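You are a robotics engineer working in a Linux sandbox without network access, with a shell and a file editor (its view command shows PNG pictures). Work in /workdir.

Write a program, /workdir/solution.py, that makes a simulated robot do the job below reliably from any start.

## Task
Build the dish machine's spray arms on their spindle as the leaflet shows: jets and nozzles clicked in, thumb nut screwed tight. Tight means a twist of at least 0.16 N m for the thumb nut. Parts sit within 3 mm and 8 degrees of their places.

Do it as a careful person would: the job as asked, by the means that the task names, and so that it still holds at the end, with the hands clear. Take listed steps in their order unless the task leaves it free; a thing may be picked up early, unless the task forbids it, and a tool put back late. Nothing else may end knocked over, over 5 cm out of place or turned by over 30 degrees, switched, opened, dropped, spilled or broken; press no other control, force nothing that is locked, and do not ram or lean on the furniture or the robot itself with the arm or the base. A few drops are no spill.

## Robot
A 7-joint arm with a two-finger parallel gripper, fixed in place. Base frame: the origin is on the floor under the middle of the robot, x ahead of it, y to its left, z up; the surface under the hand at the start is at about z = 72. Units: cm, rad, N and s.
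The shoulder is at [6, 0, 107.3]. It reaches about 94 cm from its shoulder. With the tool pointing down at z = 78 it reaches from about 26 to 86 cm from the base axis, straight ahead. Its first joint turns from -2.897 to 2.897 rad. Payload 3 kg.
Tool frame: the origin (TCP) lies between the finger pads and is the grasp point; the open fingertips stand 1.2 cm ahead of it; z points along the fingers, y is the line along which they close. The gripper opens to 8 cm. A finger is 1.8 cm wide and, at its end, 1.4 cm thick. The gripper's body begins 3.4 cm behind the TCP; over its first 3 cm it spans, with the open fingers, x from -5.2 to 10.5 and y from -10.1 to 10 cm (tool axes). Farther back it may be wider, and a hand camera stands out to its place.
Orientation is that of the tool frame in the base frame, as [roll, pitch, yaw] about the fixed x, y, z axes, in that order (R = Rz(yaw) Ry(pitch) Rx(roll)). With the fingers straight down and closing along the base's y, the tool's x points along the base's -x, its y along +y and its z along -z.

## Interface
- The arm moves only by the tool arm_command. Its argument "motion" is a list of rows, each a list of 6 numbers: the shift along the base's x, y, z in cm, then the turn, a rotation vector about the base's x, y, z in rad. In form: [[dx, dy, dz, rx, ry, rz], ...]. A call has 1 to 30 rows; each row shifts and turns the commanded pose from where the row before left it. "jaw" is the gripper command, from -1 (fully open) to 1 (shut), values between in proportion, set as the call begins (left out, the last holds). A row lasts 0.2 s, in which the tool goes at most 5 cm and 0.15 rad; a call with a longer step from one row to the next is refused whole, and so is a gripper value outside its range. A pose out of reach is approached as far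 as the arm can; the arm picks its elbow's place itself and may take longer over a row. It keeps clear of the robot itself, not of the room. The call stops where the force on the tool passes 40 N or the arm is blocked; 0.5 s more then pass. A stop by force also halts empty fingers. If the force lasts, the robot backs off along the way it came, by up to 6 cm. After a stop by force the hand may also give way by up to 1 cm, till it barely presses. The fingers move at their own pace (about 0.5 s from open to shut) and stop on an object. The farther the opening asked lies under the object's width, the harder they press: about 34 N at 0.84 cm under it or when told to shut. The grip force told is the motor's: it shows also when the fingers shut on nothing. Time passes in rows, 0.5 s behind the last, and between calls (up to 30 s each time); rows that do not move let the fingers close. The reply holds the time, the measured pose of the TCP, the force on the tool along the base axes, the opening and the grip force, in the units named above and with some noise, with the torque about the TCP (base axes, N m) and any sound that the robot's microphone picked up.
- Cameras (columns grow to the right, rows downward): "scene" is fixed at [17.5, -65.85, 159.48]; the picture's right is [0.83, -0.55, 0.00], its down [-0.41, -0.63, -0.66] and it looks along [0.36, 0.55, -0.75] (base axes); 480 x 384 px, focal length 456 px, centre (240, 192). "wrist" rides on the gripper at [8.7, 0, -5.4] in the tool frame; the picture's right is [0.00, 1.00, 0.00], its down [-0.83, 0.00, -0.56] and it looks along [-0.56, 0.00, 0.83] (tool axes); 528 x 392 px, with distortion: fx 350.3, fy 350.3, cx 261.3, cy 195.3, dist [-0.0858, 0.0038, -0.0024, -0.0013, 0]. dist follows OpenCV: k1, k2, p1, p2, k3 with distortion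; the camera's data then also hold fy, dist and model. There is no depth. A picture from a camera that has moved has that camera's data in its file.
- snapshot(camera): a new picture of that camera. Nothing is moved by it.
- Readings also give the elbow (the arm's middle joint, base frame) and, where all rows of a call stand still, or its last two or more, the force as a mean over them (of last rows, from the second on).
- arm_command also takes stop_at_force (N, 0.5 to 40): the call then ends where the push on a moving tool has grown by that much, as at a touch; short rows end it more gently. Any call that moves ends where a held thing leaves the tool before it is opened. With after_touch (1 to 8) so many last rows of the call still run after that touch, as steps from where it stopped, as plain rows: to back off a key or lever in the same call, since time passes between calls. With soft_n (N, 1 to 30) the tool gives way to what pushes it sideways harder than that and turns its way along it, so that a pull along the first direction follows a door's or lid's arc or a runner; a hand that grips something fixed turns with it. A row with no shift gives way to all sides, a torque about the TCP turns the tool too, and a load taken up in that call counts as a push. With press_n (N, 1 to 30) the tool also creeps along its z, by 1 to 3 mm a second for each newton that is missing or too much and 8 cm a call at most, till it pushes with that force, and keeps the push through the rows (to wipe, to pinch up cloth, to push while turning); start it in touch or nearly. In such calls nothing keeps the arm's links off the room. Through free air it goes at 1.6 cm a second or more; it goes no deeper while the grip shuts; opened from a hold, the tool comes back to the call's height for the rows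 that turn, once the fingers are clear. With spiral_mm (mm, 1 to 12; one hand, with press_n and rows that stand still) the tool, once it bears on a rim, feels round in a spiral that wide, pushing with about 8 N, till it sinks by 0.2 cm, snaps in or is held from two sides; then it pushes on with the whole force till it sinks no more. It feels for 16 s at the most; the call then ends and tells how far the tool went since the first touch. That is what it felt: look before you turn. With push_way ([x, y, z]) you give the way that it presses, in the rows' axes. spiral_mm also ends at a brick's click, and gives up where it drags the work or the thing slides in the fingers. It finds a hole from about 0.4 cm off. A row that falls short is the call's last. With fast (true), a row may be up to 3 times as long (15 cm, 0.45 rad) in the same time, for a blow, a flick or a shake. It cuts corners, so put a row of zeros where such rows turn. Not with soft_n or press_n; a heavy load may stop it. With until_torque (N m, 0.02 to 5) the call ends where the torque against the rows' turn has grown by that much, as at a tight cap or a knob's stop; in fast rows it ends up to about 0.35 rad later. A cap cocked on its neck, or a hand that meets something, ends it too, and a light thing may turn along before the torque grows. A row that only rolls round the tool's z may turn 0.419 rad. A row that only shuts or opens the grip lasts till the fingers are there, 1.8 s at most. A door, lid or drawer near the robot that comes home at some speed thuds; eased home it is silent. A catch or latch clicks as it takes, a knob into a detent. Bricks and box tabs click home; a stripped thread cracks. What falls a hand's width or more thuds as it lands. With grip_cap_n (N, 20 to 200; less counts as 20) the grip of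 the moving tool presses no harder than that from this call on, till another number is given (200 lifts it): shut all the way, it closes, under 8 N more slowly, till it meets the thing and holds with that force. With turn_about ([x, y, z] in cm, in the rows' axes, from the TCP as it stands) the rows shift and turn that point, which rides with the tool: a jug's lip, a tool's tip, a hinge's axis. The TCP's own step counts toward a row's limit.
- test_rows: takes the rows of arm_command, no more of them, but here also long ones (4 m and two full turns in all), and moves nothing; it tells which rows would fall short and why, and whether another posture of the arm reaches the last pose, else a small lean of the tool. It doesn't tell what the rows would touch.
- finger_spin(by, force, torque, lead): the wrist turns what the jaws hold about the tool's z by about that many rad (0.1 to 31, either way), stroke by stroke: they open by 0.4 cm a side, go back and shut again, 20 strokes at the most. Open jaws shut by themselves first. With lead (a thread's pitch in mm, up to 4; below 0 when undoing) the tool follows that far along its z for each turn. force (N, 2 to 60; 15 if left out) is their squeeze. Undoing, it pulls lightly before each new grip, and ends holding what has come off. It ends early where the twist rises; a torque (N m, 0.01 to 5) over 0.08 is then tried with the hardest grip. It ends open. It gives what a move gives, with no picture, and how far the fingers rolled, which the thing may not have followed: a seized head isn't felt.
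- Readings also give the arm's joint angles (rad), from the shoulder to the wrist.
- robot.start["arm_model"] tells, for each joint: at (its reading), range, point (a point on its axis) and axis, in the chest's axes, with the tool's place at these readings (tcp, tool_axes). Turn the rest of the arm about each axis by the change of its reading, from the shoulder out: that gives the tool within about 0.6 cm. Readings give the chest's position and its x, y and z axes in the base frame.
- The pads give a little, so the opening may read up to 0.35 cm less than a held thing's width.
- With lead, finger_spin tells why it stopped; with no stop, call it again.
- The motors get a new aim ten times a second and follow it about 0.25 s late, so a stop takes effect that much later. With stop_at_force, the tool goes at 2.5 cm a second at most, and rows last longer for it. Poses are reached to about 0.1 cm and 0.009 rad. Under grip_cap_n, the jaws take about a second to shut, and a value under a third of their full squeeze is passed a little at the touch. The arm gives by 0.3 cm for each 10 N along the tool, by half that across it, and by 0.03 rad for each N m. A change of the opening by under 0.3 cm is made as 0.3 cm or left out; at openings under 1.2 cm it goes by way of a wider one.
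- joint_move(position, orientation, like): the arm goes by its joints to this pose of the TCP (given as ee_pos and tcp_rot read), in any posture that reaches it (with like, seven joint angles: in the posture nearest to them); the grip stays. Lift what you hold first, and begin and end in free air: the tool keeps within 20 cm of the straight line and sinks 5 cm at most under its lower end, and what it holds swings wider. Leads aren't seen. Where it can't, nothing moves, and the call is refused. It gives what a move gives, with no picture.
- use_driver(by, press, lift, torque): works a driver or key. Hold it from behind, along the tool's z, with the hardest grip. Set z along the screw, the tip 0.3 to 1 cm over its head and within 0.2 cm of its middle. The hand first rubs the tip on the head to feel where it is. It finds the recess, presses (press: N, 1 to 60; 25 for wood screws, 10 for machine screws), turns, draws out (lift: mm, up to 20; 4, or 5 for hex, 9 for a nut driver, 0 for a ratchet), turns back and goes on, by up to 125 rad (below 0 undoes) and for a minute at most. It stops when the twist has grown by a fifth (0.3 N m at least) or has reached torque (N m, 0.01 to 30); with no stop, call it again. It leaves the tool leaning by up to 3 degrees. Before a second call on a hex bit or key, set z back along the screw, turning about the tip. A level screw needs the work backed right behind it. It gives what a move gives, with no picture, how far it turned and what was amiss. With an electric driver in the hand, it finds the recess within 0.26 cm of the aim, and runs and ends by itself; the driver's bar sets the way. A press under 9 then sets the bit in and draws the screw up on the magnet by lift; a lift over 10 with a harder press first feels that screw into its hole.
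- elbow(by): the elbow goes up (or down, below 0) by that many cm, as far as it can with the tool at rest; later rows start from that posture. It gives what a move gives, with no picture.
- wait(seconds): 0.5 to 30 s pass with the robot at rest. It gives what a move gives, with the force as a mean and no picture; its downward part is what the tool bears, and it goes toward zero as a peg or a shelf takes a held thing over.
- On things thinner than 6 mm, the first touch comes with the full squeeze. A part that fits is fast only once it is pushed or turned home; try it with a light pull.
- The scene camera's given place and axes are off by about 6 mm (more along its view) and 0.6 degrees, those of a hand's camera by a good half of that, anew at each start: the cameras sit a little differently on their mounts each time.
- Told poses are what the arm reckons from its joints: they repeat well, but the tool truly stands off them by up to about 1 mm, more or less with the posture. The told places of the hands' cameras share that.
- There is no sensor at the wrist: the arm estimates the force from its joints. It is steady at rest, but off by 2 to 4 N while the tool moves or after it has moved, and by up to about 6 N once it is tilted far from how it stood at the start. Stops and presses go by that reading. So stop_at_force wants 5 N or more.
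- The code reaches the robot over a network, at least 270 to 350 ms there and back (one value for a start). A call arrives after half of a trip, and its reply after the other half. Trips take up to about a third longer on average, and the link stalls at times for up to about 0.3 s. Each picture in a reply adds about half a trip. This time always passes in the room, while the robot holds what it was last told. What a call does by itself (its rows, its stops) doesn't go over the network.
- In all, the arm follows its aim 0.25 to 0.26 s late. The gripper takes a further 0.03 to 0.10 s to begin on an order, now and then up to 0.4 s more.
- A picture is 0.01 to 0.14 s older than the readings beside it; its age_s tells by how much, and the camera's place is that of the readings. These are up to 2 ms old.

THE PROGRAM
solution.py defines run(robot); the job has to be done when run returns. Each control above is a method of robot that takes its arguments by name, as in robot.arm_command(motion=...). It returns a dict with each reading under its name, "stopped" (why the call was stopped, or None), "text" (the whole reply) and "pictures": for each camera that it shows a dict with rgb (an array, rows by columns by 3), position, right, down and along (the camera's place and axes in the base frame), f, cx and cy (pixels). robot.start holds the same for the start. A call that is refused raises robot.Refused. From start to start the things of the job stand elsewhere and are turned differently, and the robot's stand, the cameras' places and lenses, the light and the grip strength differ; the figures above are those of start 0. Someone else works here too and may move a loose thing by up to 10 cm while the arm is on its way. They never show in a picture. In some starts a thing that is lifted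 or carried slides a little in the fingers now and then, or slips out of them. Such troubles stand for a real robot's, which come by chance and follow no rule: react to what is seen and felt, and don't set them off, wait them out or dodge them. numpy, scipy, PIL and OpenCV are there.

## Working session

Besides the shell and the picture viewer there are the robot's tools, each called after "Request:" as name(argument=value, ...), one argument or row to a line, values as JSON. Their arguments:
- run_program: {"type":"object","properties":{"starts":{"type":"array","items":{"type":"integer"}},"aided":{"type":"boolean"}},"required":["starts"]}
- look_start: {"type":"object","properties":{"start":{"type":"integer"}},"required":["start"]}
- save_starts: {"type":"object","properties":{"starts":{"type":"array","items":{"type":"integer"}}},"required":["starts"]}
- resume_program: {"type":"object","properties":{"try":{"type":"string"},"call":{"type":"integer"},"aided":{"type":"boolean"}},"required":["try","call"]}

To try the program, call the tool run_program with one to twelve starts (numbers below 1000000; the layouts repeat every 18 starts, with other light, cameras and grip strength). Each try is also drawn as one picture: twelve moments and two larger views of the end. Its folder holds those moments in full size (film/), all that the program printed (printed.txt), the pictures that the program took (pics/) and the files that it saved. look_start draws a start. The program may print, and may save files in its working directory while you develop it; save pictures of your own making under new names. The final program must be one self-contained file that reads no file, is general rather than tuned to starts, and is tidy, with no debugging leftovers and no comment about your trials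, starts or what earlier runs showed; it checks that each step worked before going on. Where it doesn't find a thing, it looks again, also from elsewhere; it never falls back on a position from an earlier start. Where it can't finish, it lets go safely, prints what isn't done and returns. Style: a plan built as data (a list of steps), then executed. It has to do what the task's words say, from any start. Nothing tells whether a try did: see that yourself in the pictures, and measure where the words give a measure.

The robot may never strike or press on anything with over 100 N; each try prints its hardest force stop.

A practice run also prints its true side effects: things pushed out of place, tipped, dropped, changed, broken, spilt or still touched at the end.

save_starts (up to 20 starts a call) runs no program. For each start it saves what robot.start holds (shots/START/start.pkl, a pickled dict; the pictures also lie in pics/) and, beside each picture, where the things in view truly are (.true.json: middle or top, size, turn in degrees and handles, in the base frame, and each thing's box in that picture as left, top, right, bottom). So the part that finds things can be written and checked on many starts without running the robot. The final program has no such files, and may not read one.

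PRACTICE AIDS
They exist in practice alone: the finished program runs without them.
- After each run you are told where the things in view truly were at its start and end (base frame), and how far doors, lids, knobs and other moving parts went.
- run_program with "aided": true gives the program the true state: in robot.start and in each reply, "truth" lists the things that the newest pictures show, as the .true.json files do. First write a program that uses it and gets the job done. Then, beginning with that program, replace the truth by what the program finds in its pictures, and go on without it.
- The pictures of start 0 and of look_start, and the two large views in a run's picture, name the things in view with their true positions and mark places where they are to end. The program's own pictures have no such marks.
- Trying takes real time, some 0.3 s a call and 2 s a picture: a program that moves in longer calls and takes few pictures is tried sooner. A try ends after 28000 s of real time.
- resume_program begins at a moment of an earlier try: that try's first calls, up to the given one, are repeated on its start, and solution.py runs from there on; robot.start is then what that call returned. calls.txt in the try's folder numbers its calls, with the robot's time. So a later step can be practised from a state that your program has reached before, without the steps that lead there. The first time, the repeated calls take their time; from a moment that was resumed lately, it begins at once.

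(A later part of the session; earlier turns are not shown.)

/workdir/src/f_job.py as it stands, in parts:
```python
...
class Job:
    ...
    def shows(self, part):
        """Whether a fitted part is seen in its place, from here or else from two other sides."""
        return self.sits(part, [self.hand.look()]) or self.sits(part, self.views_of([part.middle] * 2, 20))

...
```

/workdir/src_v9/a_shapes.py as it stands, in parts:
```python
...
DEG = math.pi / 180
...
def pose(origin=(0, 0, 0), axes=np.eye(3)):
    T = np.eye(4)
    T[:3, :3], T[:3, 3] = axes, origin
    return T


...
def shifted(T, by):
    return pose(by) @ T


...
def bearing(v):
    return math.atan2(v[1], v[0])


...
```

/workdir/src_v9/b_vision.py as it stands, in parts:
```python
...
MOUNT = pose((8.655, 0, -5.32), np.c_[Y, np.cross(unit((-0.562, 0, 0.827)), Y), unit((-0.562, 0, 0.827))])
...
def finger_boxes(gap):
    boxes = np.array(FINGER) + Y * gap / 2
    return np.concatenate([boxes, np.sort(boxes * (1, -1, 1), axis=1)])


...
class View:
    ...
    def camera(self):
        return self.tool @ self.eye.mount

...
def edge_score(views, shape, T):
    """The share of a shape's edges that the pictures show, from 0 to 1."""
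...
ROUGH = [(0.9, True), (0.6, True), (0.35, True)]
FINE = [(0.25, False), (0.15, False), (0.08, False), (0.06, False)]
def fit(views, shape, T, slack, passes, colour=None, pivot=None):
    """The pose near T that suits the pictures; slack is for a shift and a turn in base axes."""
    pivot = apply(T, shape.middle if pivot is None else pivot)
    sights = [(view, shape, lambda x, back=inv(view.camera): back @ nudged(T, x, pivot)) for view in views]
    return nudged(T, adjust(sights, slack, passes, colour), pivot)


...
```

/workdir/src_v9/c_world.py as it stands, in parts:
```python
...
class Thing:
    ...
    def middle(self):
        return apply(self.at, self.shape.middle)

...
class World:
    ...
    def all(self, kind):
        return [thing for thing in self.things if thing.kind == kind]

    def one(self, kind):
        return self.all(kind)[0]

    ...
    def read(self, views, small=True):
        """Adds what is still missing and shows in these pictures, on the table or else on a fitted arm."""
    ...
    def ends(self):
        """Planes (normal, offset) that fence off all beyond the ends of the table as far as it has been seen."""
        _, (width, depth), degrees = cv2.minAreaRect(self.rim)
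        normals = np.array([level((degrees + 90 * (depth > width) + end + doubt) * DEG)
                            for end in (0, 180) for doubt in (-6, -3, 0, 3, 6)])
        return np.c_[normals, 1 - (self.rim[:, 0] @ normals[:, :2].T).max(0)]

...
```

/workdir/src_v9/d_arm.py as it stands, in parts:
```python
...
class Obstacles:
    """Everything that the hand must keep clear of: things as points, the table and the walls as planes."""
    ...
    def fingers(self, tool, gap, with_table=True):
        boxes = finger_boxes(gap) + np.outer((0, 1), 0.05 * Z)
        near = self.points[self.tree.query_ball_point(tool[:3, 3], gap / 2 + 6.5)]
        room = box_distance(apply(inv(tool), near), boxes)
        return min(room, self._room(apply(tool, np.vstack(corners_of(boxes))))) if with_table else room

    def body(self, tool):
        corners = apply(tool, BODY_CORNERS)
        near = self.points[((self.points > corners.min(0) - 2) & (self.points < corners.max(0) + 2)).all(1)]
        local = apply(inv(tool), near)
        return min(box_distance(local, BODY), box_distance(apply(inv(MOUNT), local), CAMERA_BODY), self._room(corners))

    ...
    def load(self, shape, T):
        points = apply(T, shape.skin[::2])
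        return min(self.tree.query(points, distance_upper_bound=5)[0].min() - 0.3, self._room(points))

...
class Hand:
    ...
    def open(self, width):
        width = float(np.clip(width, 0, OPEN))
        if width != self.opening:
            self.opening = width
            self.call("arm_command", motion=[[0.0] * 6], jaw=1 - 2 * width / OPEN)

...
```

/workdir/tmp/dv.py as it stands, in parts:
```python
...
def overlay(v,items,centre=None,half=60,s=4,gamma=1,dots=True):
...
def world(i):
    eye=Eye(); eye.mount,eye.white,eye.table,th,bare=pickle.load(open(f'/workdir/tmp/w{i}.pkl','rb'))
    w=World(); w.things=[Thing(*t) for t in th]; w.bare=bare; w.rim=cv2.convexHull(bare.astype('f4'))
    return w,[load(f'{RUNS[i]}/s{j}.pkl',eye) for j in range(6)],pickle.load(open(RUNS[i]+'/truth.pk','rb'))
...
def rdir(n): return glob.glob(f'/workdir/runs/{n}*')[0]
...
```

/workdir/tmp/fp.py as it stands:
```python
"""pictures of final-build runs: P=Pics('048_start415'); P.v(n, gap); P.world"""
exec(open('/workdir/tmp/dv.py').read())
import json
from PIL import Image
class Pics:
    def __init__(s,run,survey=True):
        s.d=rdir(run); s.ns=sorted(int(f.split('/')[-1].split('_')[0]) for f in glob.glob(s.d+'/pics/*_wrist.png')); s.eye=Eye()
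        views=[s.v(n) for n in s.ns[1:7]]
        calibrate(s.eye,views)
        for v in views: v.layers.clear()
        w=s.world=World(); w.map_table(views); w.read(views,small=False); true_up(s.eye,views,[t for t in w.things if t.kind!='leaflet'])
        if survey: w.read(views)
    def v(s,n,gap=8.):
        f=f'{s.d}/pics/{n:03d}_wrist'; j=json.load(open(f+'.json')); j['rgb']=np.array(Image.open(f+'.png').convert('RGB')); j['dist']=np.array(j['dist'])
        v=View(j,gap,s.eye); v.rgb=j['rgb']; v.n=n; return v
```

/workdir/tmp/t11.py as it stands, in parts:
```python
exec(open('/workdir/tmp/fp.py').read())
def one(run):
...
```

View /workdir/tmp/o.png

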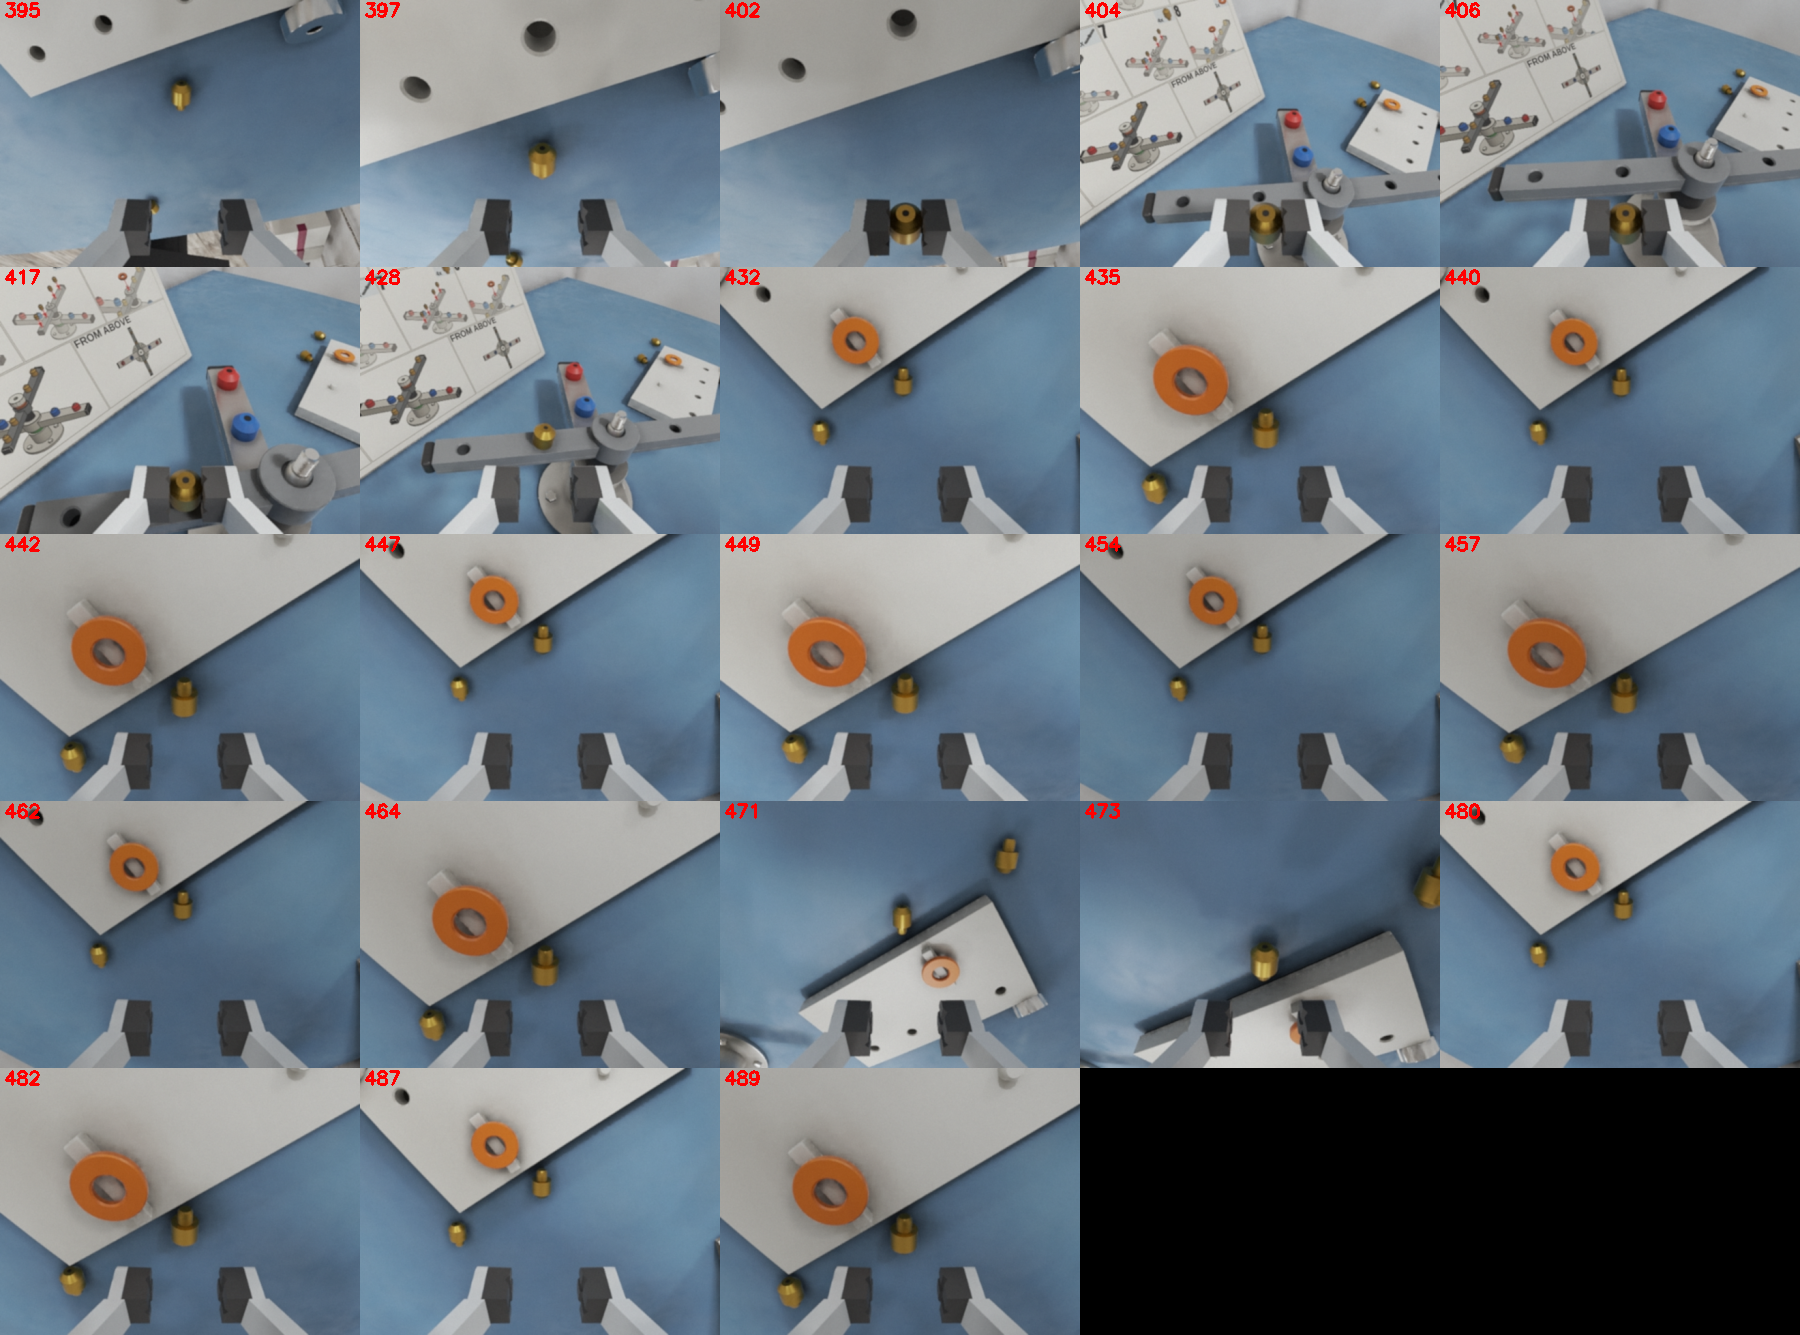

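```bash
cd /workdir && export OMP_NUM_THREADS=1 OPENBLAS_NUM_THREADS=1; cat > tmp/a441.py <<'E'
exec(open('tmp/fp.py').read())
P=Pics('056_start441',True)
w=P.world
for t in w.things: print(t.kind, t.middle, round(t.heading/DEG,1), round(t.score,2))
racks=w.all('rack')
ims=[]
for n in (395,432,435,489):
    v=P.v(n,3.0)
    for r in racks:
        if v.shows(r.middle[None]).any() or norm(r.middle-v.camera[:3,3])<25:
            at=fit([v],r.shape,r.at,[1,1,0.05,0.002,0.002,0.1],ROUGH[1:]+FINE,r.colour)
            print(n,(at-r.at)[:3,3],(bearing(at[:3,0])-r.heading)/DEG,edge_score([v],r.shape,r.at),edge_score([v],r.shape,at))
    ims.append(overlay(v,[(r.shape,r.at) for r in racks],centre=np.array([264,196]),half=(264,196),s=1.6))
cv2.imwrite('tmp/o.png',np.vstack([np.hstack(ims[:2]),np.hstack(ims[2:])]))
pickle.dump(([(t.kind,t.at,t.score) for t in w.things],w.bare),open('tmp/w441.pkl','wb'))
E
time python tmp/a441.py
```

```text
spindle [51.289 49.898 78.34 ] -0.0 0.65
leaflet [70.694 71.551 85.026] 43.1 0.83
rack [31.719 66.98  72.978] 153.0 0.62
rack [66.816 28.688 73.034] 135.2 0.7
wash arm [44.694 75.937 73.198] 135.1 0.63
rinse arm [75.288 42.815 73.001] 149.5 0.77
bearing [44.248 64.927 72.52 ] -2.1 0.79
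red jet [23.191 55.36  72.989] -92.0 0.8
red jet [13.992 67.461 73.021] 144.6 0.8
blue jet [46.743 57.255 72.99 ] 115.7 0.74
blue jet [41.972 54.251 72.978] -6.7 0.72
washer [71.675 27.838 74.719] 0.1 0.83
nozzle [74.923 31.578 72.709] -171.5 0.75
nozzle [59.801 21.834 72.711] -155.2 0.75
nozzle [81.155 25.233 72.708] -171.9 0.73
nozzle [60.019 39.599 72.72 ] -150.7 0.71
spacer [36.302 58.939 74.866] -0.6 0.74
nut [68.511 17.676 73.282] -148.6 0.77
395 [ 0.216 -0.053 -0.001] -0.017258035236547304 0.013432496305001415 0.8686921681110241
432 [-0.013  0.041 -0.   ] -0.014777414210564933 0.7830099359513338 0.8969924776881153
435 [-0.08   0.073 -0.   ] -0.010809970871840237 0.6985861091714578 0.8895675502293579
489 [0.125 0.155 0.   ] -0.01871292149322264 0.16166205294713953 0.8824074046585572
real	0m32.647s
user	0m32.592s
sys	0m0.200s
```

View /workdir/tmp/o.png

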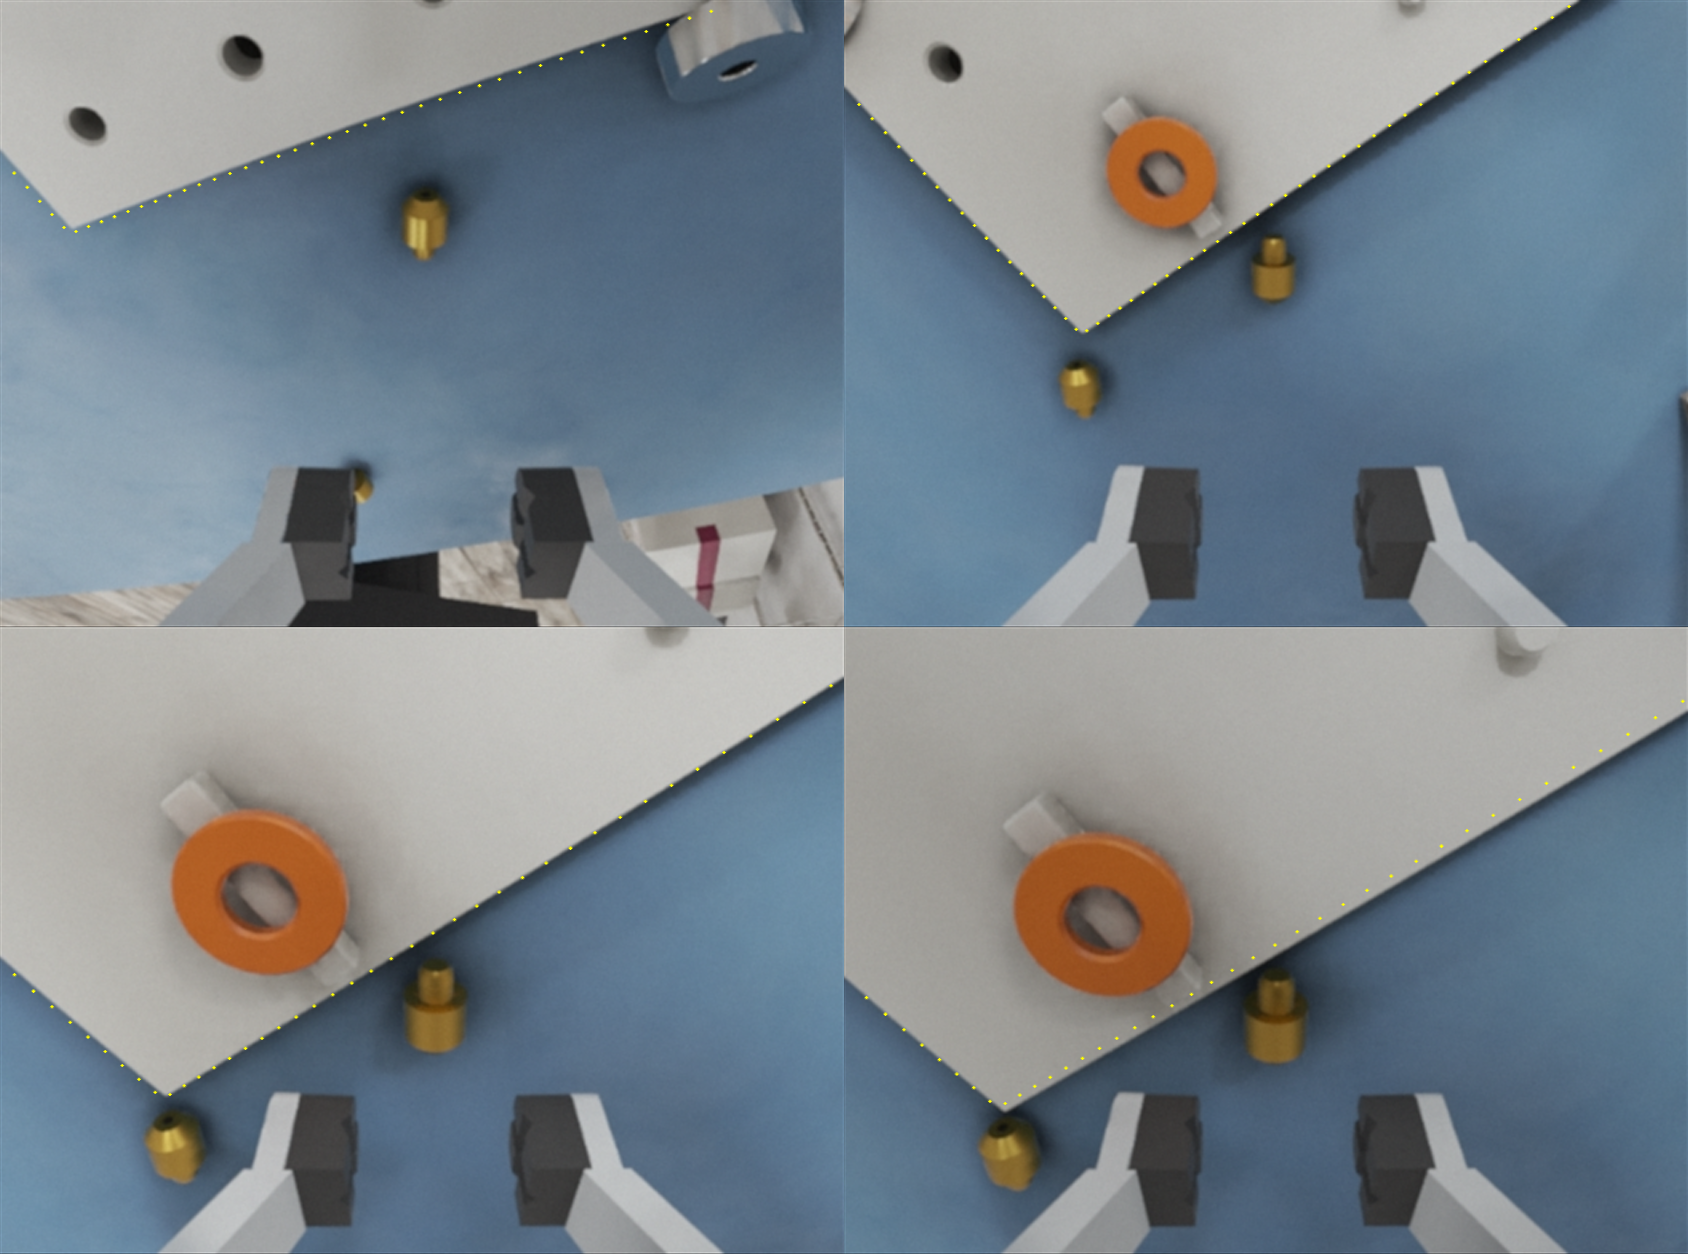

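```bash
cd /workdir && export OMP_NUM_THREADS=1 OPENBLAS_NUM_THREADS=1; cat > tmp/a441b.py <<'E'
exec(open('tmp/fp.py').read())
P=Pics('056_start441',False)
w=P.world
th,bare=pickle.load(open('tmp/w441.pkl','rb'))
w.things=[Thing(*t) for t in th]
noz=min(w.all('nozzle'),key=lambda t:norm(t.middle-(74.9,31.6,72.7)))
print(noz.at)
for n in (435,442,449,457,464,473,482,489):
    v=P.v(n,3.0)
    T=shifted(v.tool,-3.5*Z)
    out=[]
    for t in w.things:
        if t is noz or t.kind in('leaflet',) or norm(t.middle-noz.middle)>20: continue
        o=Obstacles([t],w.ends())
        o.planes=o.planes[:-1]
        out.append((t.kind,round(o.fingers(T,2.2,False),2),round(o.fingers(T,3.0,False),2),round(o.body(T),2)))
    print(n,T[:3,3],T[:3,2],T[:3,1],[o for o in out if min(o[1:])<1.5])
print(finger_boxes(3.0))
E
python tmp/a441b.py; cat tmp/probe.py; grep -n "def finger_boxes" -A12 src/*.py; grep -n "RACK" src/a_shapes.py
```

```text
[[-0.075 -0.133  0.988 74.558]
 [-0.011  0.991  0.132 31.529]
 [-0.997 -0.001 -0.076 72.745]
 [ 0.     0.     0.     1.   ]]
435 [75.225 31.543 73.685] [-0.085 -0.012 -0.996] [-0.169  0.986  0.002] [('rack', np.float64(0.22), np.float64(0.05), np.float64(22.35))]
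442 [75.134 31.574 73.593] [-0.085 -0.012 -0.996] [-0.169  0.986  0.002] [('rack', np.float64(0.14), np.float64(0.09), np.float64(22.43))]
449 [75.068 31.556 73.57 ] [ 0.001 -0.001 -1.   ] [-0.169  0.986 -0.001] [('rack', np.float64(0.07), np.float64(0.07), np.float64(23.12)), ('washer', np.float64(1.44), np.float64(1.44), np.float64(3.25))]
457 [75.094 31.571 73.557] [ 0.003  0.007 -1.   ] [-0.177  0.984  0.006] [('rack', np.float64(0.03), np.float64(0.03), np.float64(23.05)), ('washer', np.float64(1.48), np.float64(1.48), np.float64(2.38))]
464 [75.169 31.577 73.401] [-0.086 -0.017 -0.996] [-0.176  0.984 -0.001] [('rack', np.float64(-0.03), np.float64(-0.06), np.float64(22.44))]
473 [75.056 31.594 73.4  ] [-0.085 -0.017 -0.996] [ 0.192 -0.981  0.   ] [('rack', np.float64(-0.04), np.float64(-0.06), np.float64(22.57))]
482 [75.178 31.605 73.529] [ 0.    -0.001 -1.   ] [-0.184  0.983 -0.001] [('rack', np.float64(0.03), np.float64(0.03), np.float64(23.03))]
489 [75.101 31.603 73.416] [-0.085 -0.011 -0.996] [-0.184  0.983  0.005] [('rack', np.float64(-0.03), np.float64(-0.06), np.float64(3.32))]
[[[-0.9   1.5  -0.58]
  [ 0.9   2.95  1.15]]

 [[-0.95  2.25 -1.5 ]
  [ 0.95  3.8  -0.58]]

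 [[-1.05  2.7  -3.4 ]
  [ 1.05  4.25 -1.5 ]]

 [[-0.9  -2.95 -0.58]
  [ 0.9  -1.5   1.15]]

 [[-0.95 -3.8  -1.5 ]
  [ 0.95 -2.25 -0.58]]

 [[-1.05 -4.25 -3.4 ]
  [ 1.05 -2.7  -1.5 ]]]
def run(robot):
    s = robot.start
    print(s["ee_pos"], s["tcp_rot"], s["contact_force"], s["finger_gap"], s["stopped"], [l for l in s["text"].splitlines() if "stop" in l or "heard" in l])
    robot.snapshot(camera="scene")
    robot.snapshot(camera="wrist")
src/b_vision.py:25:def finger_boxes(gap):
src/b_vision.py-26-    boxes = np.array(FINGER) + Y * gap / 2
src/b_vision.py-27-    return np.concatenate([boxes, np.sort(boxes * (1, -1, 1), axis=1)])
src/b_vision.py-28-
src/b_vision.py-29-
src/b_vision.py-30-def corners_of(boxes):
src/b_vision.py-31-    picks = np.array(list(itertools.product((0, 1), repeat=3)))
src/b_vision.py-32-    return boxes[:, picks, np.arange(3)]
src/b_vision.py-33-
src/b_vision.py-34-
src/b_vision.py-35-def lookup(image, pixels):
src/b_vision.py-36-    flat = pixels.astype("f4").reshape(-1, pixels.shape[-2], 2)
src/b_vision.py-37-    values = cv2.remap(image, flat[..., 0], flat[..., 1], cv2.INTER_LINEAR, borderMode=cv2.BORDER_REPLICATE)
246:RACK = Shape(Block((-10, -5.5, 0), (10, 5.5, 2.0)))
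255:    "rack": (RACK, "grey", 2),
```

```bash
cd /workdir && sed -n 60,265p src/a_shapes.py
```

```text
def level(angle):
    return np.array([math.cos(angle), math.sin(angle), 0.0])


def bearing(v):
    return math.atan2(v[1], v[0])


def wrap(angle, period=2 * math.pi):
    return (angle + period / 2) % period - period / 2


def tipped(heading, tilt):
    """Axes whose z leans from the vertical by tilt towards the heading."""
    return spin(Z * heading) @ spin(Y * tilt)


def tilt_of(T):
    return math.acos(np.clip(T[2, 2], -1, 1))


def hand_axes(heading, pitch=0.0):
    """Fingers down, then swung towards the heading by pitch, which lowers the camera."""
    return tipped(heading, math.pi - pitch)


# ------------------------------------------------------------------ shapes

class Lathe:
    """A solid of revolution: (radius, z) corners from the bottom up, and a bore."""

    def __init__(self, profile, bore=0.0, at=(0, 0, 0), step=0.22, bevel=0.0):
        self.profile, self.bore, self.at = np.array(profile, float), bore, np.array(at, float)
        self.step = step
        loop = np.vstack([[bore, profile[0][1]], self.profile, [bore, profile[-1][1]]])
        sides = np.roll(loop, -1, 0) - loop
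        faces = unit(np.c_[sides[:, 1], -sides[:, 0]])
        rims = []
        for corner, out in zip(loop, unit(faces + np.roll(faces, 1, 0))):
            if corner[0] > 0:
                count = int(np.clip(2 * math.pi * corner[0] / step, 14, 64))
                rims.append(self._ring(corner - bevel * out, out, (np.arange(count) + 0.5) * 2 * math.pi / count))
        self.rims = np.concatenate(rims)
        self.walls = [wall for wall in zip(loop[1:-2], sides[1:-2], faces[1:-2]) if wall[2][0] > 0.3]
        around = np.linspace(0, 2 * math.pi, int(10 + 7 * self.profile[:, 0].max()), endpoint=False)
        self.lumps = [np.concatenate([self._ring(start + share * side, face, around)[:, 0]
                                      for share in np.linspace(0, 1, 2 + int(norm(side) / 0.7))])
                      for start, side, face in self.walls]
        self.skin = np.concatenate(self.lumps + [self._ring(start + share * side, face, around)[:, 0]
                                                 for start, side, face in zip(loop, sides, faces) if face[1] > 0.95
                                                 for share in np.linspace(0, 1, 2 + int(norm(side) / 0.7))[1:-1]])

    def _ring(self, corner, out, angles, along=None):
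        def lift(rz):
            rz = np.asarray(rz)
            return np.stack(np.broadcast_arrays(rz[..., 0] * np.cos(angles), rz[..., 0] * np.sin(angles),
                                                rz[..., 1]), -1)
        way = np.c_[-np.sin(angles), np.cos(angles), 0 * angles] if along is None else lift(along)
        return np.stack([lift(corner) + self.at, way, lift(out)], 1)

    def edges(self, eye):
        """Rows of (point, direction, outward) on the rims and on the outline seen from the eye."""
        eye, found = eye - self.at, [self.rims]
        for start, side, face in self.walls:
            graze = (start[0] - face[1] * (eye[2] - start[1]) / face[0]) / (norm(eye[:2]) + 1e-9)
            if abs(graze) < 1:
                point, way, _ = self._ring(start, face, np.array([bearing(eye) + math.acos(graze)]), side)[0]
                count = min(14, round(norm(np.cross(way, unit(point - self.at - eye))) / self.step))
                corners = np.tile(start + side * ((np.arange(count) + 0.5) / max(count, 1))[:, None], (2, 1))
                angles = bearing(eye) + np.repeat([1, -1], count) * math.acos(graze)
                found.append(self._ring(corners, face, angles, unit(side)))
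        return np.concatenate(found)

    def holds(self, points):
        q = points - self.at
        radius = np.hypot(q[..., 0], q[..., 1])
        outer = np.interp(q[..., 2], self.profile[:, 1], self.profile[:, 0], left=0, right=0)
        return (radius < outer) & (radius >= self.bore)


class Block:
    """A box between two corners, given in a frame of its own."""

    def __init__(self, low, high, step=0.5, frame=np.eye(4)):
        self.low, self.high, self.frame = np.array(low, float), np.array(high, float), frame
        middle, half = (self.low + self.high) / 2, (self.high - self.low) / 2
        rows = []
        for k, signs in itertools.product(range(3), itertools.product((-1, 1), repeat=2)):
            out, way, count = np.insert(signs, k, 0), np.eye(3)[k], max(1, int(2 * half[k] / step))
            rows += [(middle + half * (out + way * s), way, unit(out))
                     for s in (np.arange(count) + 0.5) * 2 / count - 1]
        self.rims = np.array(rows) @ frame[:3, :3].T + np.outer((1, 0, 0), frame[:3, 3])
        ticks = [np.linspace(a, b, 2 + int((b - a) / step / 1.2)) for a, b in zip(self.low, self.high)]
        grid = np.stack(np.meshgrid(*ticks), -1).reshape(-1, 3)
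        self.skin = apply(frame, grid[((grid == self.low) | (grid == self.high)).any(1)])
        self.lumps = [self.skin]

    def edges(self, eye):
        return self.rims

    def holds(self, points):
        local = (points - self.frame[:3, 3]) @ self.frame[:3, :3]
        return ((local > self.low) & (local < self.high)).all(-1)


class Mark:
    """Edges drawn on a face, with no body of their own."""

    def __init__(self, rows):
        self.rims = np.array(rows, float)
        self.skin, self.lumps = self.rims[:1, 0], []

    @classmethod
    def circle(cls, radius, at):
        return cls([(at + radius * level(a), level(a + math.pi / 2), Z) for a in np.arange(16) * math.pi / 8])

    def edges(self, eye):
        return self.rims

    def holds(self, points):
        return np.zeros(points.shape[:-1], bool)


class Shape:
    """A kind of thing: its solids, and the band of its axis where the pads take it."""

    DEPTHS = np.array([0.04, 0.1, 0.2, 0.35, 0.55, 0.8, 1.2, 1.7, 2.4, 3.4, 5.0])

    def __init__(self, *solids, band=None, width=None, two_faced=False, on_fingers=False):
        self.solids, self.band, self.width = solids, band, width
        self.sockets, self.seat = (), None
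        self.two_faced, self.on_fingers = two_faced, on_fingers
        self.skin = np.concatenate([solid.skin for solid in solids])
        self.low, self.high = self.skin.min(0), self.skin.max(0)
        self.middle = (self.low + self.high) / 2
        self.reach = norm(self.skin - self.middle, axis=1).max()

    def holds(self, points):
        return np.any([solid.holds(points) for solid in self.solids], 0)

    def edges(self, eye):
        """The edges that the eye sees, and which of them lie on the outline."""
        rows = np.concatenate([solid.edges(eye) for solid in self.solids])
        probe = rows[:, 0] + 0.06 * rows[:, 2]
        depths = np.r_[-self.DEPTHS, 0, self.DEPTHS]
        march = probe[:, None] + unit(probe - eye)[:, None] * depths[:, None]
        hit = self.holds(march)
        seen = ~hit[:, depths <= 0].any(1)
        return rows[seen], ~hit[seen].any(1)


def ring(radius, height):
    return Shape(Lathe([(radius, 0), (radius, height)], bore=0.65, bevel=0.035),
                 band=(0, height), width=2 * radius, two_faced=True)


class SprayArm(Shape):
    """A bar along x with a hub and end caps. Its sockets are given by their reach along the bar."""

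    def __init__(self, half, bar, seat, hub, height, reaches, mouth):
        sockets, stops = [side * reach for reach in reaches for side in (1, -1)], (hub * 0.8, half, half + 0.8)
        super().__init__(Lathe([(hub, 0), (hub, height)], bore=0.65),
                         *[Block((min(ends), -bar / 2, 0), (max(ends), bar / 2, seat))
                           for side in (1, -1) for ends in side * np.array([stops[:2], stops[1:]])],
                         *[Mark.circle(mouth, np.array([x, 0, seat])) for x in sockets],
                         band=(0, height), width=2 * hub)
        self.sockets, self.seat, self.bar, self.mouth = sockets, seat, bar, mouth
        self.pivot = np.array([hub - 0.5, 0, height / 2])
        self.socket = Shape(Mark.circle(mouth, 0 * Z), Mark([(x * X + side * bar / 2 * Y, X, side * Y)
                                                             for x in np.linspace(-1.5, 1.5, 6) for side in (1, -1)]))


JET = Shape(Lathe([(0.39, -1.0), (0.52, -0.82), (0.52, 0), (1.025, 0), (1.03, 1.1), (0.6, 1.61)]),
            Mark.circle(0.275, 1.61 * Z), band=(0, 1.1), width=2.1)
NOZZLE = Shape(Lathe([(0.28, -0.79), (0.38, -0.63), (0.385, 0), (0.72, 0), (0.72, 1.12), (0.39, 1.52)], step=0.16),
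               Mark.circle(0.135, 1.53 * Z), band=(0, 1.12), width=1.46)
BEARING, SPACER, WASHER = ring(1.8, 1.0), ring(1.4, 2.2), ring(1.5, 0.4)
NUT = Shape(Lathe([(0.92, 0), (0.92, 0.4), (1.68, 0.4), (1.68, 1.6)], bore=0.45), band=(0.4, 1.6), width=3.4)
WASH_ARM = SprayArm(15, 3.0, 1.8, 2.4, 2.4, (6.5, 12.5), 0.6)
RINSE_ARM = SprayArm(13, 2.0, 1.4, 1.8, 2.0, (5.5, 11.0), 0.46)
BOSS, SHOULDER, TIP = 3.5, 11.5, 12.7
SPINDLE = Shape(Lathe([(5, 0), (5, 0.5), (2.2, 0.5), (2.2, BOSS), (0.6, BOSS), (0.6, SHOULDER),
                       (0.4, SHOULDER), (0.4, TIP)], step=0.35))
BOLTS = Shape(*[Lathe([(0.52, 0.5), (0.52, 0.9)], at=3.7 * level((k + 0.5) * math.pi / 2)) for k in range(4)])
RACK = Shape(Block((-10, -5.5, 0), (10, 5.5, 2.0)))
LEAFLET = Shape(Block((0, -21, 0), (0.3, 21, 29.7), 1.0, pose((0, 0, 0.45), spin(Y * 30.5 * DEG))),
                Block((0.3, -21, 0), (19.3, 21, 0.4), 1.5))
LEAFLET_FOOT = Shape(Block((0, -21, 0), (3, 21, 1)))

# Each kind of thing: its shape, the colour it is found by, and how many there are.
KINDS = {
    "spindle": (SPINDLE, "grey", 1),
    "leaflet": (LEAFLET, "grey", 1),
    "rack": (RACK, "grey", 2),
    "wash arm": (WASH_ARM, "grey", 1),
    "rinse arm": (RINSE_ARM, "grey", 1),
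    "bearing": (BEARING, "green", 1),
    "red jet": (JET, "red", 2),
    "blue jet": (JET, "blue", 2),
    "washer": (WASHER, "orange", 1),
    "nozzle": (NOZZLE, "brass", 4),
    "spacer": (SPACER, "black", 1),
    "nut": (NUT, "grey", 1),
}
```

```bash
cd /workdir && sed -n 1,24p src/b_vision.py; sed -n 40,290p src/b_vision.py
```

```text
# ------------------------------------------------------------------ vision

MOUNT = pose((8.655, 0, -5.32), np.c_[Y, np.cross(unit((-0.562, 0, 0.827)), Y), unit((-0.562, 0, 0.827))])

# One finger in the tool frame, with y counted from the face of its pad.
FINGER = [((-0.9, 0, -0.58), (0.9, 1.45, 1.15)),
          ((-0.95, 0.75, -1.5), (0.95, 2.3, -0.58)),
          ((-1.05, 1.2, -3.4), (1.05, 2.75, -1.5))]
PAD_EDGES = [((0.88, 0.925, -0.4), (0.88, 0.92, 0.85), Y),
             ((0.5, 0.77, -0.6), (-0.7, 0.77, -0.6), Y),
             ((0.82, 0.3, 1.0), (0.82, 0.75, 1.01), Z),
             ((-0.88, 0.2, -0.54), (-0.88, 0.6, -0.55), -X)]

# Hue and least saturation in the plane of log(red / green) and log(blue / green).
PAINTS = {"red": (-4 * DEG, 0.4), "orange": (-54 * DEG, 0.42), "brass": (-74 * DEG, 0.3),
          "green": (-136 * DEG, 0.35), "blue": (135 * DEG, 0.42)}


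def ramp(values, start, end):
    return np.clip((values - start) / (end - start), 0, 1).astype("f4")



def blot(image, pixels, margin=0):
    hull = cv2.convexHull(pixels.round().astype("i4"))
    cv2.fillConvexPoly(image, hull, 0)
    cv2.polylines(image, [hull], True, 0, 2 * margin + 1)


class Eye:
    """What is learnt about the wrist camera: where it sits, and how it shows white and the table."""

    def __init__(self):
        self.mount = MOUNT
        self.white = np.zeros(2)
        self.table = np.array([-0.2, 0.13])


class View:
    """One picture of the wrist camera."""

    def __init__(self, picture, gap, eye):
        self.eye, self.gap = eye, gap
        left, _, right = np.linalg.svd(np.c_[picture["right"], picture["down"], picture["along"]])
        self.tool = pose(picture["position"], left @ right) @ inv(MOUNT)
        self.focus = np.array([picture["f"], picture.get("fy", picture["f"])])
        self.centre = np.array([picture["cx"], picture["cy"]])
        self.dist = picture.get("dist", np.zeros(5))
        self.size = np.array(picture["rgb"].shape[1::-1])
        smooth = cv2.GaussianBlur(picture["rgb"].astype("f4"), (0, 0), 0.7)
        self.tones = 16 * np.sqrt(smooth + 4)
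        logs = np.log(smooth + 8)
        self.chroma, self.light = logs[..., [0, 2]] - logs[..., 1:2], logs.max(-1)
        self.free = np.ones(self.light.shape, "f4")
        self.layers = {}

    @property
    def camera(self):
        return self.tool @ self.eye.mount

    def pixels(self, points):
        """Where points given in the camera's frame fall in the picture."""
        xy = np.clip(points[..., :2] / np.maximum(points[..., 2:], 0.1), -1.3, 1.3)
        x, y = xy[..., 0], xy[..., 1]
        k1, k2, p1, p2, k3 = self.dist
        r2 = x * x + y * y
        gain = 1 + r2 * (k1 + r2 * (k2 + r2 * k3))
        return self.centre + self.focus * np.stack([x * gain + 2 * p1 * x * y + p2 * (r2 + 2 * x * x),
                                                    y * gain + 2 * p2 * x * y + p1 * (r2 + 2 * y * y)], -1)

    def project(self, points):
        return self.pixels(apply(inv(self.camera), points))

    def frames(self, pixels, margin=3):
        inside = ((pixels > margin) & (pixels < self.size - 1 - margin)).all(-1)
        return inside & (lookup(self.free, pixels) > 0.5) if len(pixels) else inside

    def behind_fingers(self, points, margin=0.06):
        """Whether a finger stands between the camera and points given in the camera's frame."""
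        origin, rays = self.eye.mount[:3, 3], points @ self.eye.mount[:3, :3].T
        boxes = finger_boxes(self.gap) + np.array([[-margin], [margin]])
        cuts = (boxes - origin) / (rays[:, None, None] + 1e-9)
        enter, leave = cuts.min(2).max(-1), cuts.max(2).min(-1)
        return ((enter < leave) & (enter < 1)).any(1)

    def shows(self, points, margin=3):
        local = apply(inv(self.camera), np.atleast_2d(points))
        return self.frames(self.pixels(local), margin) & ~self.behind_fingers(local)

    def overlooks(self, shape, T):
        """Whether a good share of a shape is in the picture, and seen from well above."""
        return unit((self.camera - T)[:3, 3])[2] > 0.25 and self.shows(apply(T, shape.skin[::4])).mean() > 0.2

    def layer(self, name):
        """How much each pixel looks like the named colour, from 0 to 1."""
        if name not in self.layers:
            self.layers[name] = self._paint(name)
        return self.layers[name]

    def _paint(self, name):
        if name == "clear":
            clear = np.ones(self.light.shape, "u1")
            for box in corners_of(finger_boxes(self.gap)):
                blot(clear, self.project(apply(self.tool, box)))
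            return cv2.erode(clear, np.ones((7, 7)), borderValue=0).astype("f4")
        if name == "black":
            usual = np.median(self.light[self.layer("clear") > 0])
            return ramp(usual - self.light, 0.45, 0.85) * (1 - self.layer("blue"))
        if name == "hole":
            filled = cv2.morphologyEx(self.light, cv2.MORPH_CLOSE, np.ones((17, 17)))
            return ramp(filled - self.light, 0.1, 0.5)
        chroma = self.chroma - self.eye.white
        if name in PAINTS:
            hue, least = PAINTS[name]
            along, across = chroma @ level(hue)[:2], chroma @ level(hue + math.pi / 2)[:2]
            return ramp(along, least - 0.09, least + 0.09) * ramp(abs(np.arctan2(across, along)), 0.55, 0.3)
        table = self.eye.table
        along, across = chroma @ table / (table @ table), abs(chroma @ unit((-table[1], table[0])))
        if name == "table":
            return ramp(along, 0.35, 0.65) * ramp(along, 2.2, 1.7) * ramp(across, 0.2, 0.1)
        return ramp(along, 0.65, 0.35) * ramp(norm(chroma, axis=-1), 0.4, 0.25)

    def without(self, things):
        """The same picture with some things blotted out."""
        view = copy.copy(self)
        view.free = self.free.copy()
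        for thing in things:
            for lump in (lump for solid in thing.shape.solids for lump in solid.lumps):
                points = apply(inv(self.camera) @ thing.at, lump)
                if (points[:, 2] > 1).any():
                    blot(view.free, self.pixels(points[points[:, 2] > 1]), 3)
        return view

    def contour(self, shape, T):
        """A shape's visible edges: their points, pixels, normals in the picture, and which are outline."""
        rows, outline = shape.edges(inv(T)[:3, 3])
        points = apply(T, rows[:, 0])
        pixels = self.pixels(points)
        way, out = [self.pixels(points + 0.02 * rows[:, k] @ T[:3, :3].T) - pixels for k in (1, 2)]
        normals = unit(way[:, ::-1] * (1, -1))
        normals *= np.where((normals * out).sum(1) < 0, -1, 1)[:, None]
        keep = self.frames(pixels) & (shape.on_fingers | ~self.behind_fingers(points))
        return rows[keep, 0], pixels[keep], normals[keep], outline[keep]

    def search(self, pixels, normals, reach, colour=None):
        """The likeliest edge along each normal: its offset in pixels and its contrast.

        With a colour, only an edge where that colour ends counts.
        """
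        steps = np.arange(-reach - 1.5, reach + 1.6, 0.5)
        line = pixels[:, None] + normals[:, None] * steps[:, None]
        beside = normals[:, None, ::-1] * (0.8, -0.8)
        image = self.layer(colour) if colour else self.tones
        profile = sum(lookup(image, line + k * beside) for k in (-1, 0, 1)) / 3
        drop = profile[:, :-2] - profile[:, 2:]
        slope = 60 * np.maximum(drop, 0) if colour else norm(drop, axis=2)
        before, here, after = slope[:, :-2], slope[:, 1:-1], slope[:, 2:]
        merit = (here >= before) * (here > after) * np.sqrt(here) * np.exp(-1.2 * (steps[2:-2] / reach) ** 2)
        best = np.arange(len(pixels)), merit.argmax(1)
        fine = 0.25 * (before - after)[best] / np.minimum((before + after - 2 * here)[best], -1e-6)
        return steps[2:-2][best[1]] + np.clip(fine, -0.3, 0.3), here[best] * (merit[best] > 0)


def adjust(sights, slack, passes, colour=None):
    """Finds the numbers x that lay shapes on their edges in the pictures.

    A sight is (view, shape, place), where place(x) is the shape's pose before the camera.
    slack tells how far each number may be from 0. A pass is (reach in cm, by colour or not).
    """
    slack = np.asarray(slack, float)
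    x = np.zeros(len(slack))
    for reach, by_colour in passes:
        ties = []
        for view, shape, place in sights:
            T = place(x)
            points, pixels, normals, outline = view.contour(shape, T)
            if by_colour:
                points, pixels, normals = points[outline], pixels[outline], normals[outline]
            if len(points) > 3:
                span = max(1.5, round(reach * view.focus[0] / norm(apply(T, shape.middle))))
                offsets, contrast = view.search(pixels, normals, span, colour if by_colour else None)
                ties.append((view, place, points, normals, (pixels * normals).sum(1) + offsets,
                             np.c_[ramp(contrast, 3, 14), np.full(len(points), 0.25 * span + 0.1)]))
        if not ties:
            break

        def misses(numbers):
            return np.concatenate([(view.pixels(apply(place(numbers), points)) * normals).sum(1) - wanted
                                   for view, place, points, normals, wanted, _ in ties])
        trust, scale = np.concatenate([tie[-1] for tie in ties]).T
        miss = misses(x)
        slopes = np.array([misses(x + 1e-4 * e) - miss for e in np.eye(len(x))]).T / 1e-4
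        step = np.zeros(len(x))
        for _ in range(4):
            weights = trust / (1 + ((miss + slopes @ step) / scale) ** 2) / (1 + scale) ** 2
            step = -np.linalg.solve(slopes.T * weights @ slopes + np.diag(slack ** -2),
                                    slopes.T * weights @ miss + x / slack ** 2)
        x = x + step
    return x


def edge_score(views, shape, T):
    """The share of a shape's edges that the pictures show, from 0 to 1."""
    found = []
    for view in views:
        _, pixels, normals, _ = view.contour(shape, inv(view.camera) @ T)
        if len(pixels) > 3:
            offsets, contrast = view.search(pixels, normals, 2)
            found.extend(ramp(contrast, 3, 10) * np.exp(-(offsets / 1.3) ** 2))
    return sum(found) / (len(found) + 5)


def paint_score(views, shape, T, colour):
    """How well a shape's silhouette and the patch of its colour cover each other, from 0 to 1."""
    ticks = np.linspace(-1.15, 1.15, 28) * shape.reach
    grid = np.stack(np.meshgrid(ticks, ticks), -1).reshape(-1, 2)
    grid, both, either = grid[norm(grid, axis=1) < ticks[-1]], 0, 1
    for view in views:
        local = inv(view.camera) @ T
        middle = apply(local, shape.middle)
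        sideways = unit(np.cross(middle, Y))
        points = middle + grid @ np.array([sideways, unit(np.cross(middle, sideways))])
        pixels = view.pixels(points)
        seen = view.frames(pixels) & ~view.behind_fingers(points)
        inside = shape.holds(apply(inv(local), points[:, None] + unit(points)[:, None] * ticks[2:-2, None])).any(1)
        paint = lookup(view.layer(colour), pixels)
        both, either = both + (inside * paint)[seen].sum(), either + np.maximum(inside, paint)[seen].sum()
    return both / either


def bore_score(views, T):
    """How clearly the nut shows a dark hole in a plain face, from 0 to 1."""
    scores, around = [], np.array([level(k * math.pi / 8) for k in range(16)])
    for view in views:
        facing = unit(apply(inv(T), view.camera[:3, 3]))[2]
        if abs(facing) > 0.4:
            hole, face = [lookup(view.light, view.project(apply(T, radius * around + Z * height)))
                          for radius, height in ([(0.2, 1.6), (1.1, 1.6)] if facing > 0 else [(0.2, 0), (1.35, 0.4)])]
            scores.append(ramp(np.median(face) - hole.mean(), 0.05, 0.3) * ramp(face.std(), 0.25, 0.1))
    return sum(scores) / (len(scores) + 0.3)


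def agreement(views, shape, T, colour):
    """How well the pictures bear out a shape at a pose, from 0 to 1."""
    edges = edge_score(views, shape, T)
    if shape is NUT:
        return 0.75 * edges + 0.25 * bore_score(views, T)
    return edges if colour == "grey" else (edges + paint_score(views, shape, T, colour)) / 2


ROUGH = [(0.9, True), (0.6, True), (0.35, True)]
FINE = [(0.25, False), (0.15, False), (0.08, False), (0.06, False)]


def fit(views, shape, T, slack, passes, colour=None, pivot=None):
    """The pose near T that suits the pictures; slack is for a shift and a turn in base axes."""
    pivot = apply(T, shape.middle if pivot is None else pivot)
    sights = [(view, shape, lambda x, back=inv(view.camera): back @ nudged(T, x, pivot)) for view in views]
    return nudged(T, adjust(sights, slack, passes, colour), pivot)


def fit_held(view, shape, hold):
    """How a part lies between the pads, as (score, pose in the tool): as it did before, unless it clearly slid.

    One picture tells little about depth, so the part is taken to slide along the fingers or across the line of sight.
    """
    pivot = apply(hold, Z * np.mean(shape.band))
    slide = Z if abs(hold[2, 2]) > 0.7 else unit(np.cross(pivot - view.eye.mount[:3, 3], -Y))
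    axes = np.c_[np.cross(Y, slide), Y, slide]

    def refined(start, shift, turn, passes):
        def moved(x):
            return nudged(start, np.r_[axes @ x[:3], x[3:]], pivot)
```

```bash
cd /workdir && export OMP_NUM_THREADS=1 OPENBLAS_NUM_THREADS=1; cat > tmp/ot.py <<'E'
exec(open('tmp/fp.py').read())
runs=sorted(glob.glob('runs/056_start*')+glob.glob('runs/055_start*'))
out={}
for r in runs[int(sys.argv[1])::2]:
    name=r.split('/')[-1]
    P=Pics(name,False); sp=P.world.one('spindle')
    sel=[]
    for n in P.ns[7:]:
        j=json.load(open(f'{P.d}/pics/{n:03d}_wrist.json'))
        l,_,rr=np.linalg.svd(np.c_[j['right'],j['down'],j['along']]); T=pose(j['position'],l@rr)@inv(MOUNT)
        if norm((T-sp.at)[:2,3])<1.6 and 85<T[2,3]<91: sel.append((n,round(T[2,3],1),round(T[2,2],2)))
    out[name]=(P.eye.__dict__,sp.at,sel)
    print(name,sel,flush=True)
pickle.dump(out,open(f'tmp/ot{sys.argv[1]}.pkl','wb'))
E
(python tmp/ot.py 0 > tmp/ot0.txt & python tmp/ot.py 1 > tmp/ot1.txt; wait); sed 's/np.float64//g' tmp/ot0.txt | head -5
```

```text
055_start424 [(246, (88.4), (-0.87)), (253, (89.4), (-0.87)), (268, (88.7), (-1.0)), (276, (89.6), (-1.0)), (450, (88.6), (-0.96)), (457, (89.4), (-0.96)), (470, (88.5), (-1.0)), (477, (89.4), (-1.0)), (675, (88.3), (-1.0)), (682, (89.1), (-1.0)), (715, (88.3), (-1.0)), (730, (89.0), (-1.0))]
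055_start426 [(148, (88.5), (-1.0)), (156, (89.3), (-1.0)), (190, (89.5), (-0.94)), (199, (90.1), (-0.94)), (406, (88.6), (-0.98)), (413, (89.5), (-0.98)), (438, (88.2), (-1.0)), (445, (89.2), (-1.0)), (671, (88.3), (-1.0)), (678, (89.0), (-1.0)), (731, (88.1), (-1.0)), (741, (89.4), (-1.0))]
055_start428 [(177, (88.2), (-1.0)), (184, (89.1), (-1.0)), (197, (88.8), (-1.0)), (205, (89.6), (-1.0)), (368, (88.6), (-0.98)), (375, (89.6), (-0.98)), (388, (88.5), (-1.0)), (395, (89.4), (-1.0)), (651, (88.1), (-1.0)), (659, (88.8), (-1.0)), (692, (88.2), (-1.0)), (703, (88.8), (-1.0))]
055_start430 [(258, (88.2), (-1.0)), (265, (89.0), (-1.0)), (278, (88.7), (-0.99)), (285, (89.5), (-0.99)), (454, (88.8), (-1.0)), (461, (89.4), (-1.0)), (474, (88.6), (-1.0)), (481, (89.3), (-1.0)), (701, (88.1), (-1.0)), (708, (89.0), (-1.0)), (752, (88.4), (-1.0)), (763, (89.3), (-1.0))]
055_start432 [(175, (88.1), (-1.0)), (196, (88.2), (-1.0)), (234, (88.4), (-0.99)), (250, (89.1), (-0.99)), (263, (88.8), (-1.0)), (283, (88.7), (-1.0)), (320, (88.7), (-1.0)), (340, (88.7), (-1.0)), (377, (88.7), (-1.0)), (397, (88.7), (-1.0)), (435, (88.7), (-1.0)), (455, (88.7), (-1.0))]
```

```bash
cd /workdir && export OMP_NUM_THREADS=1 OPENBLAS_NUM_THREADS=1; sed 's/np.float64//g' tmp/ot?.txt | grep 445; cat > tmp/ot2.py <<'E'
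exec(open('tmp/fp.py').read())
D={**pickle.load(open('tmp/ot0.pkl','rb')),**pickle.load(open('tmp/ot1.pkl','rb'))}
rows=[]
for name in ['055_start424','055_start426','055_start428','056_start445','056_start440','056_start443']:
    sel=D[name][2]; d=rdir(name)
    if len(sel)!=12: print(name,len(sel)); continue
    rows.append(np.hstack([cv2.resize(cv2.imread(f'{d}/pics/{sel[k][0]:03d}_wrist.png'),(360,267),interpolation=cv2.INTER_AREA) for k in (2,3,6,10,11)]))
cv2.imwrite('tmp/o.png',np.vstack(rows))
E
python tmp/ot2.py
```

```text
055_start426 [(148, (88.5), (-1.0)), (156, (89.3), (-1.0)), (190, (89.5), (-0.94)), (199, (90.1), (-0.94)), (406, (88.6), (-0.98)), (413, (89.5), (-0.98)), (438, (88.2), (-1.0)), (445, (89.2), (-1.0)), (671, (88.3), (-1.0)), (678, (89.0), (-1.0)), (731, (88.1), (-1.0)), (741, (89.4), (-1.0))]
056_start445 [(180, (88.3), (-1.0)), (188, (89.2), (-1.0)), (201, (89.1), (-0.9)), (210, (90.1), (-0.91)), (433, (88.9), (-0.98)), (440, (89.6), (-0.98)), (455, (88.4), (-1.0)), (462, (89.3), (-1.0)), (645, (88.2), (-1.0)), (652, (89.0), (-1.0)), (686, (88.2), (-1.0)), (697, (89.0), (-1.0))]
```

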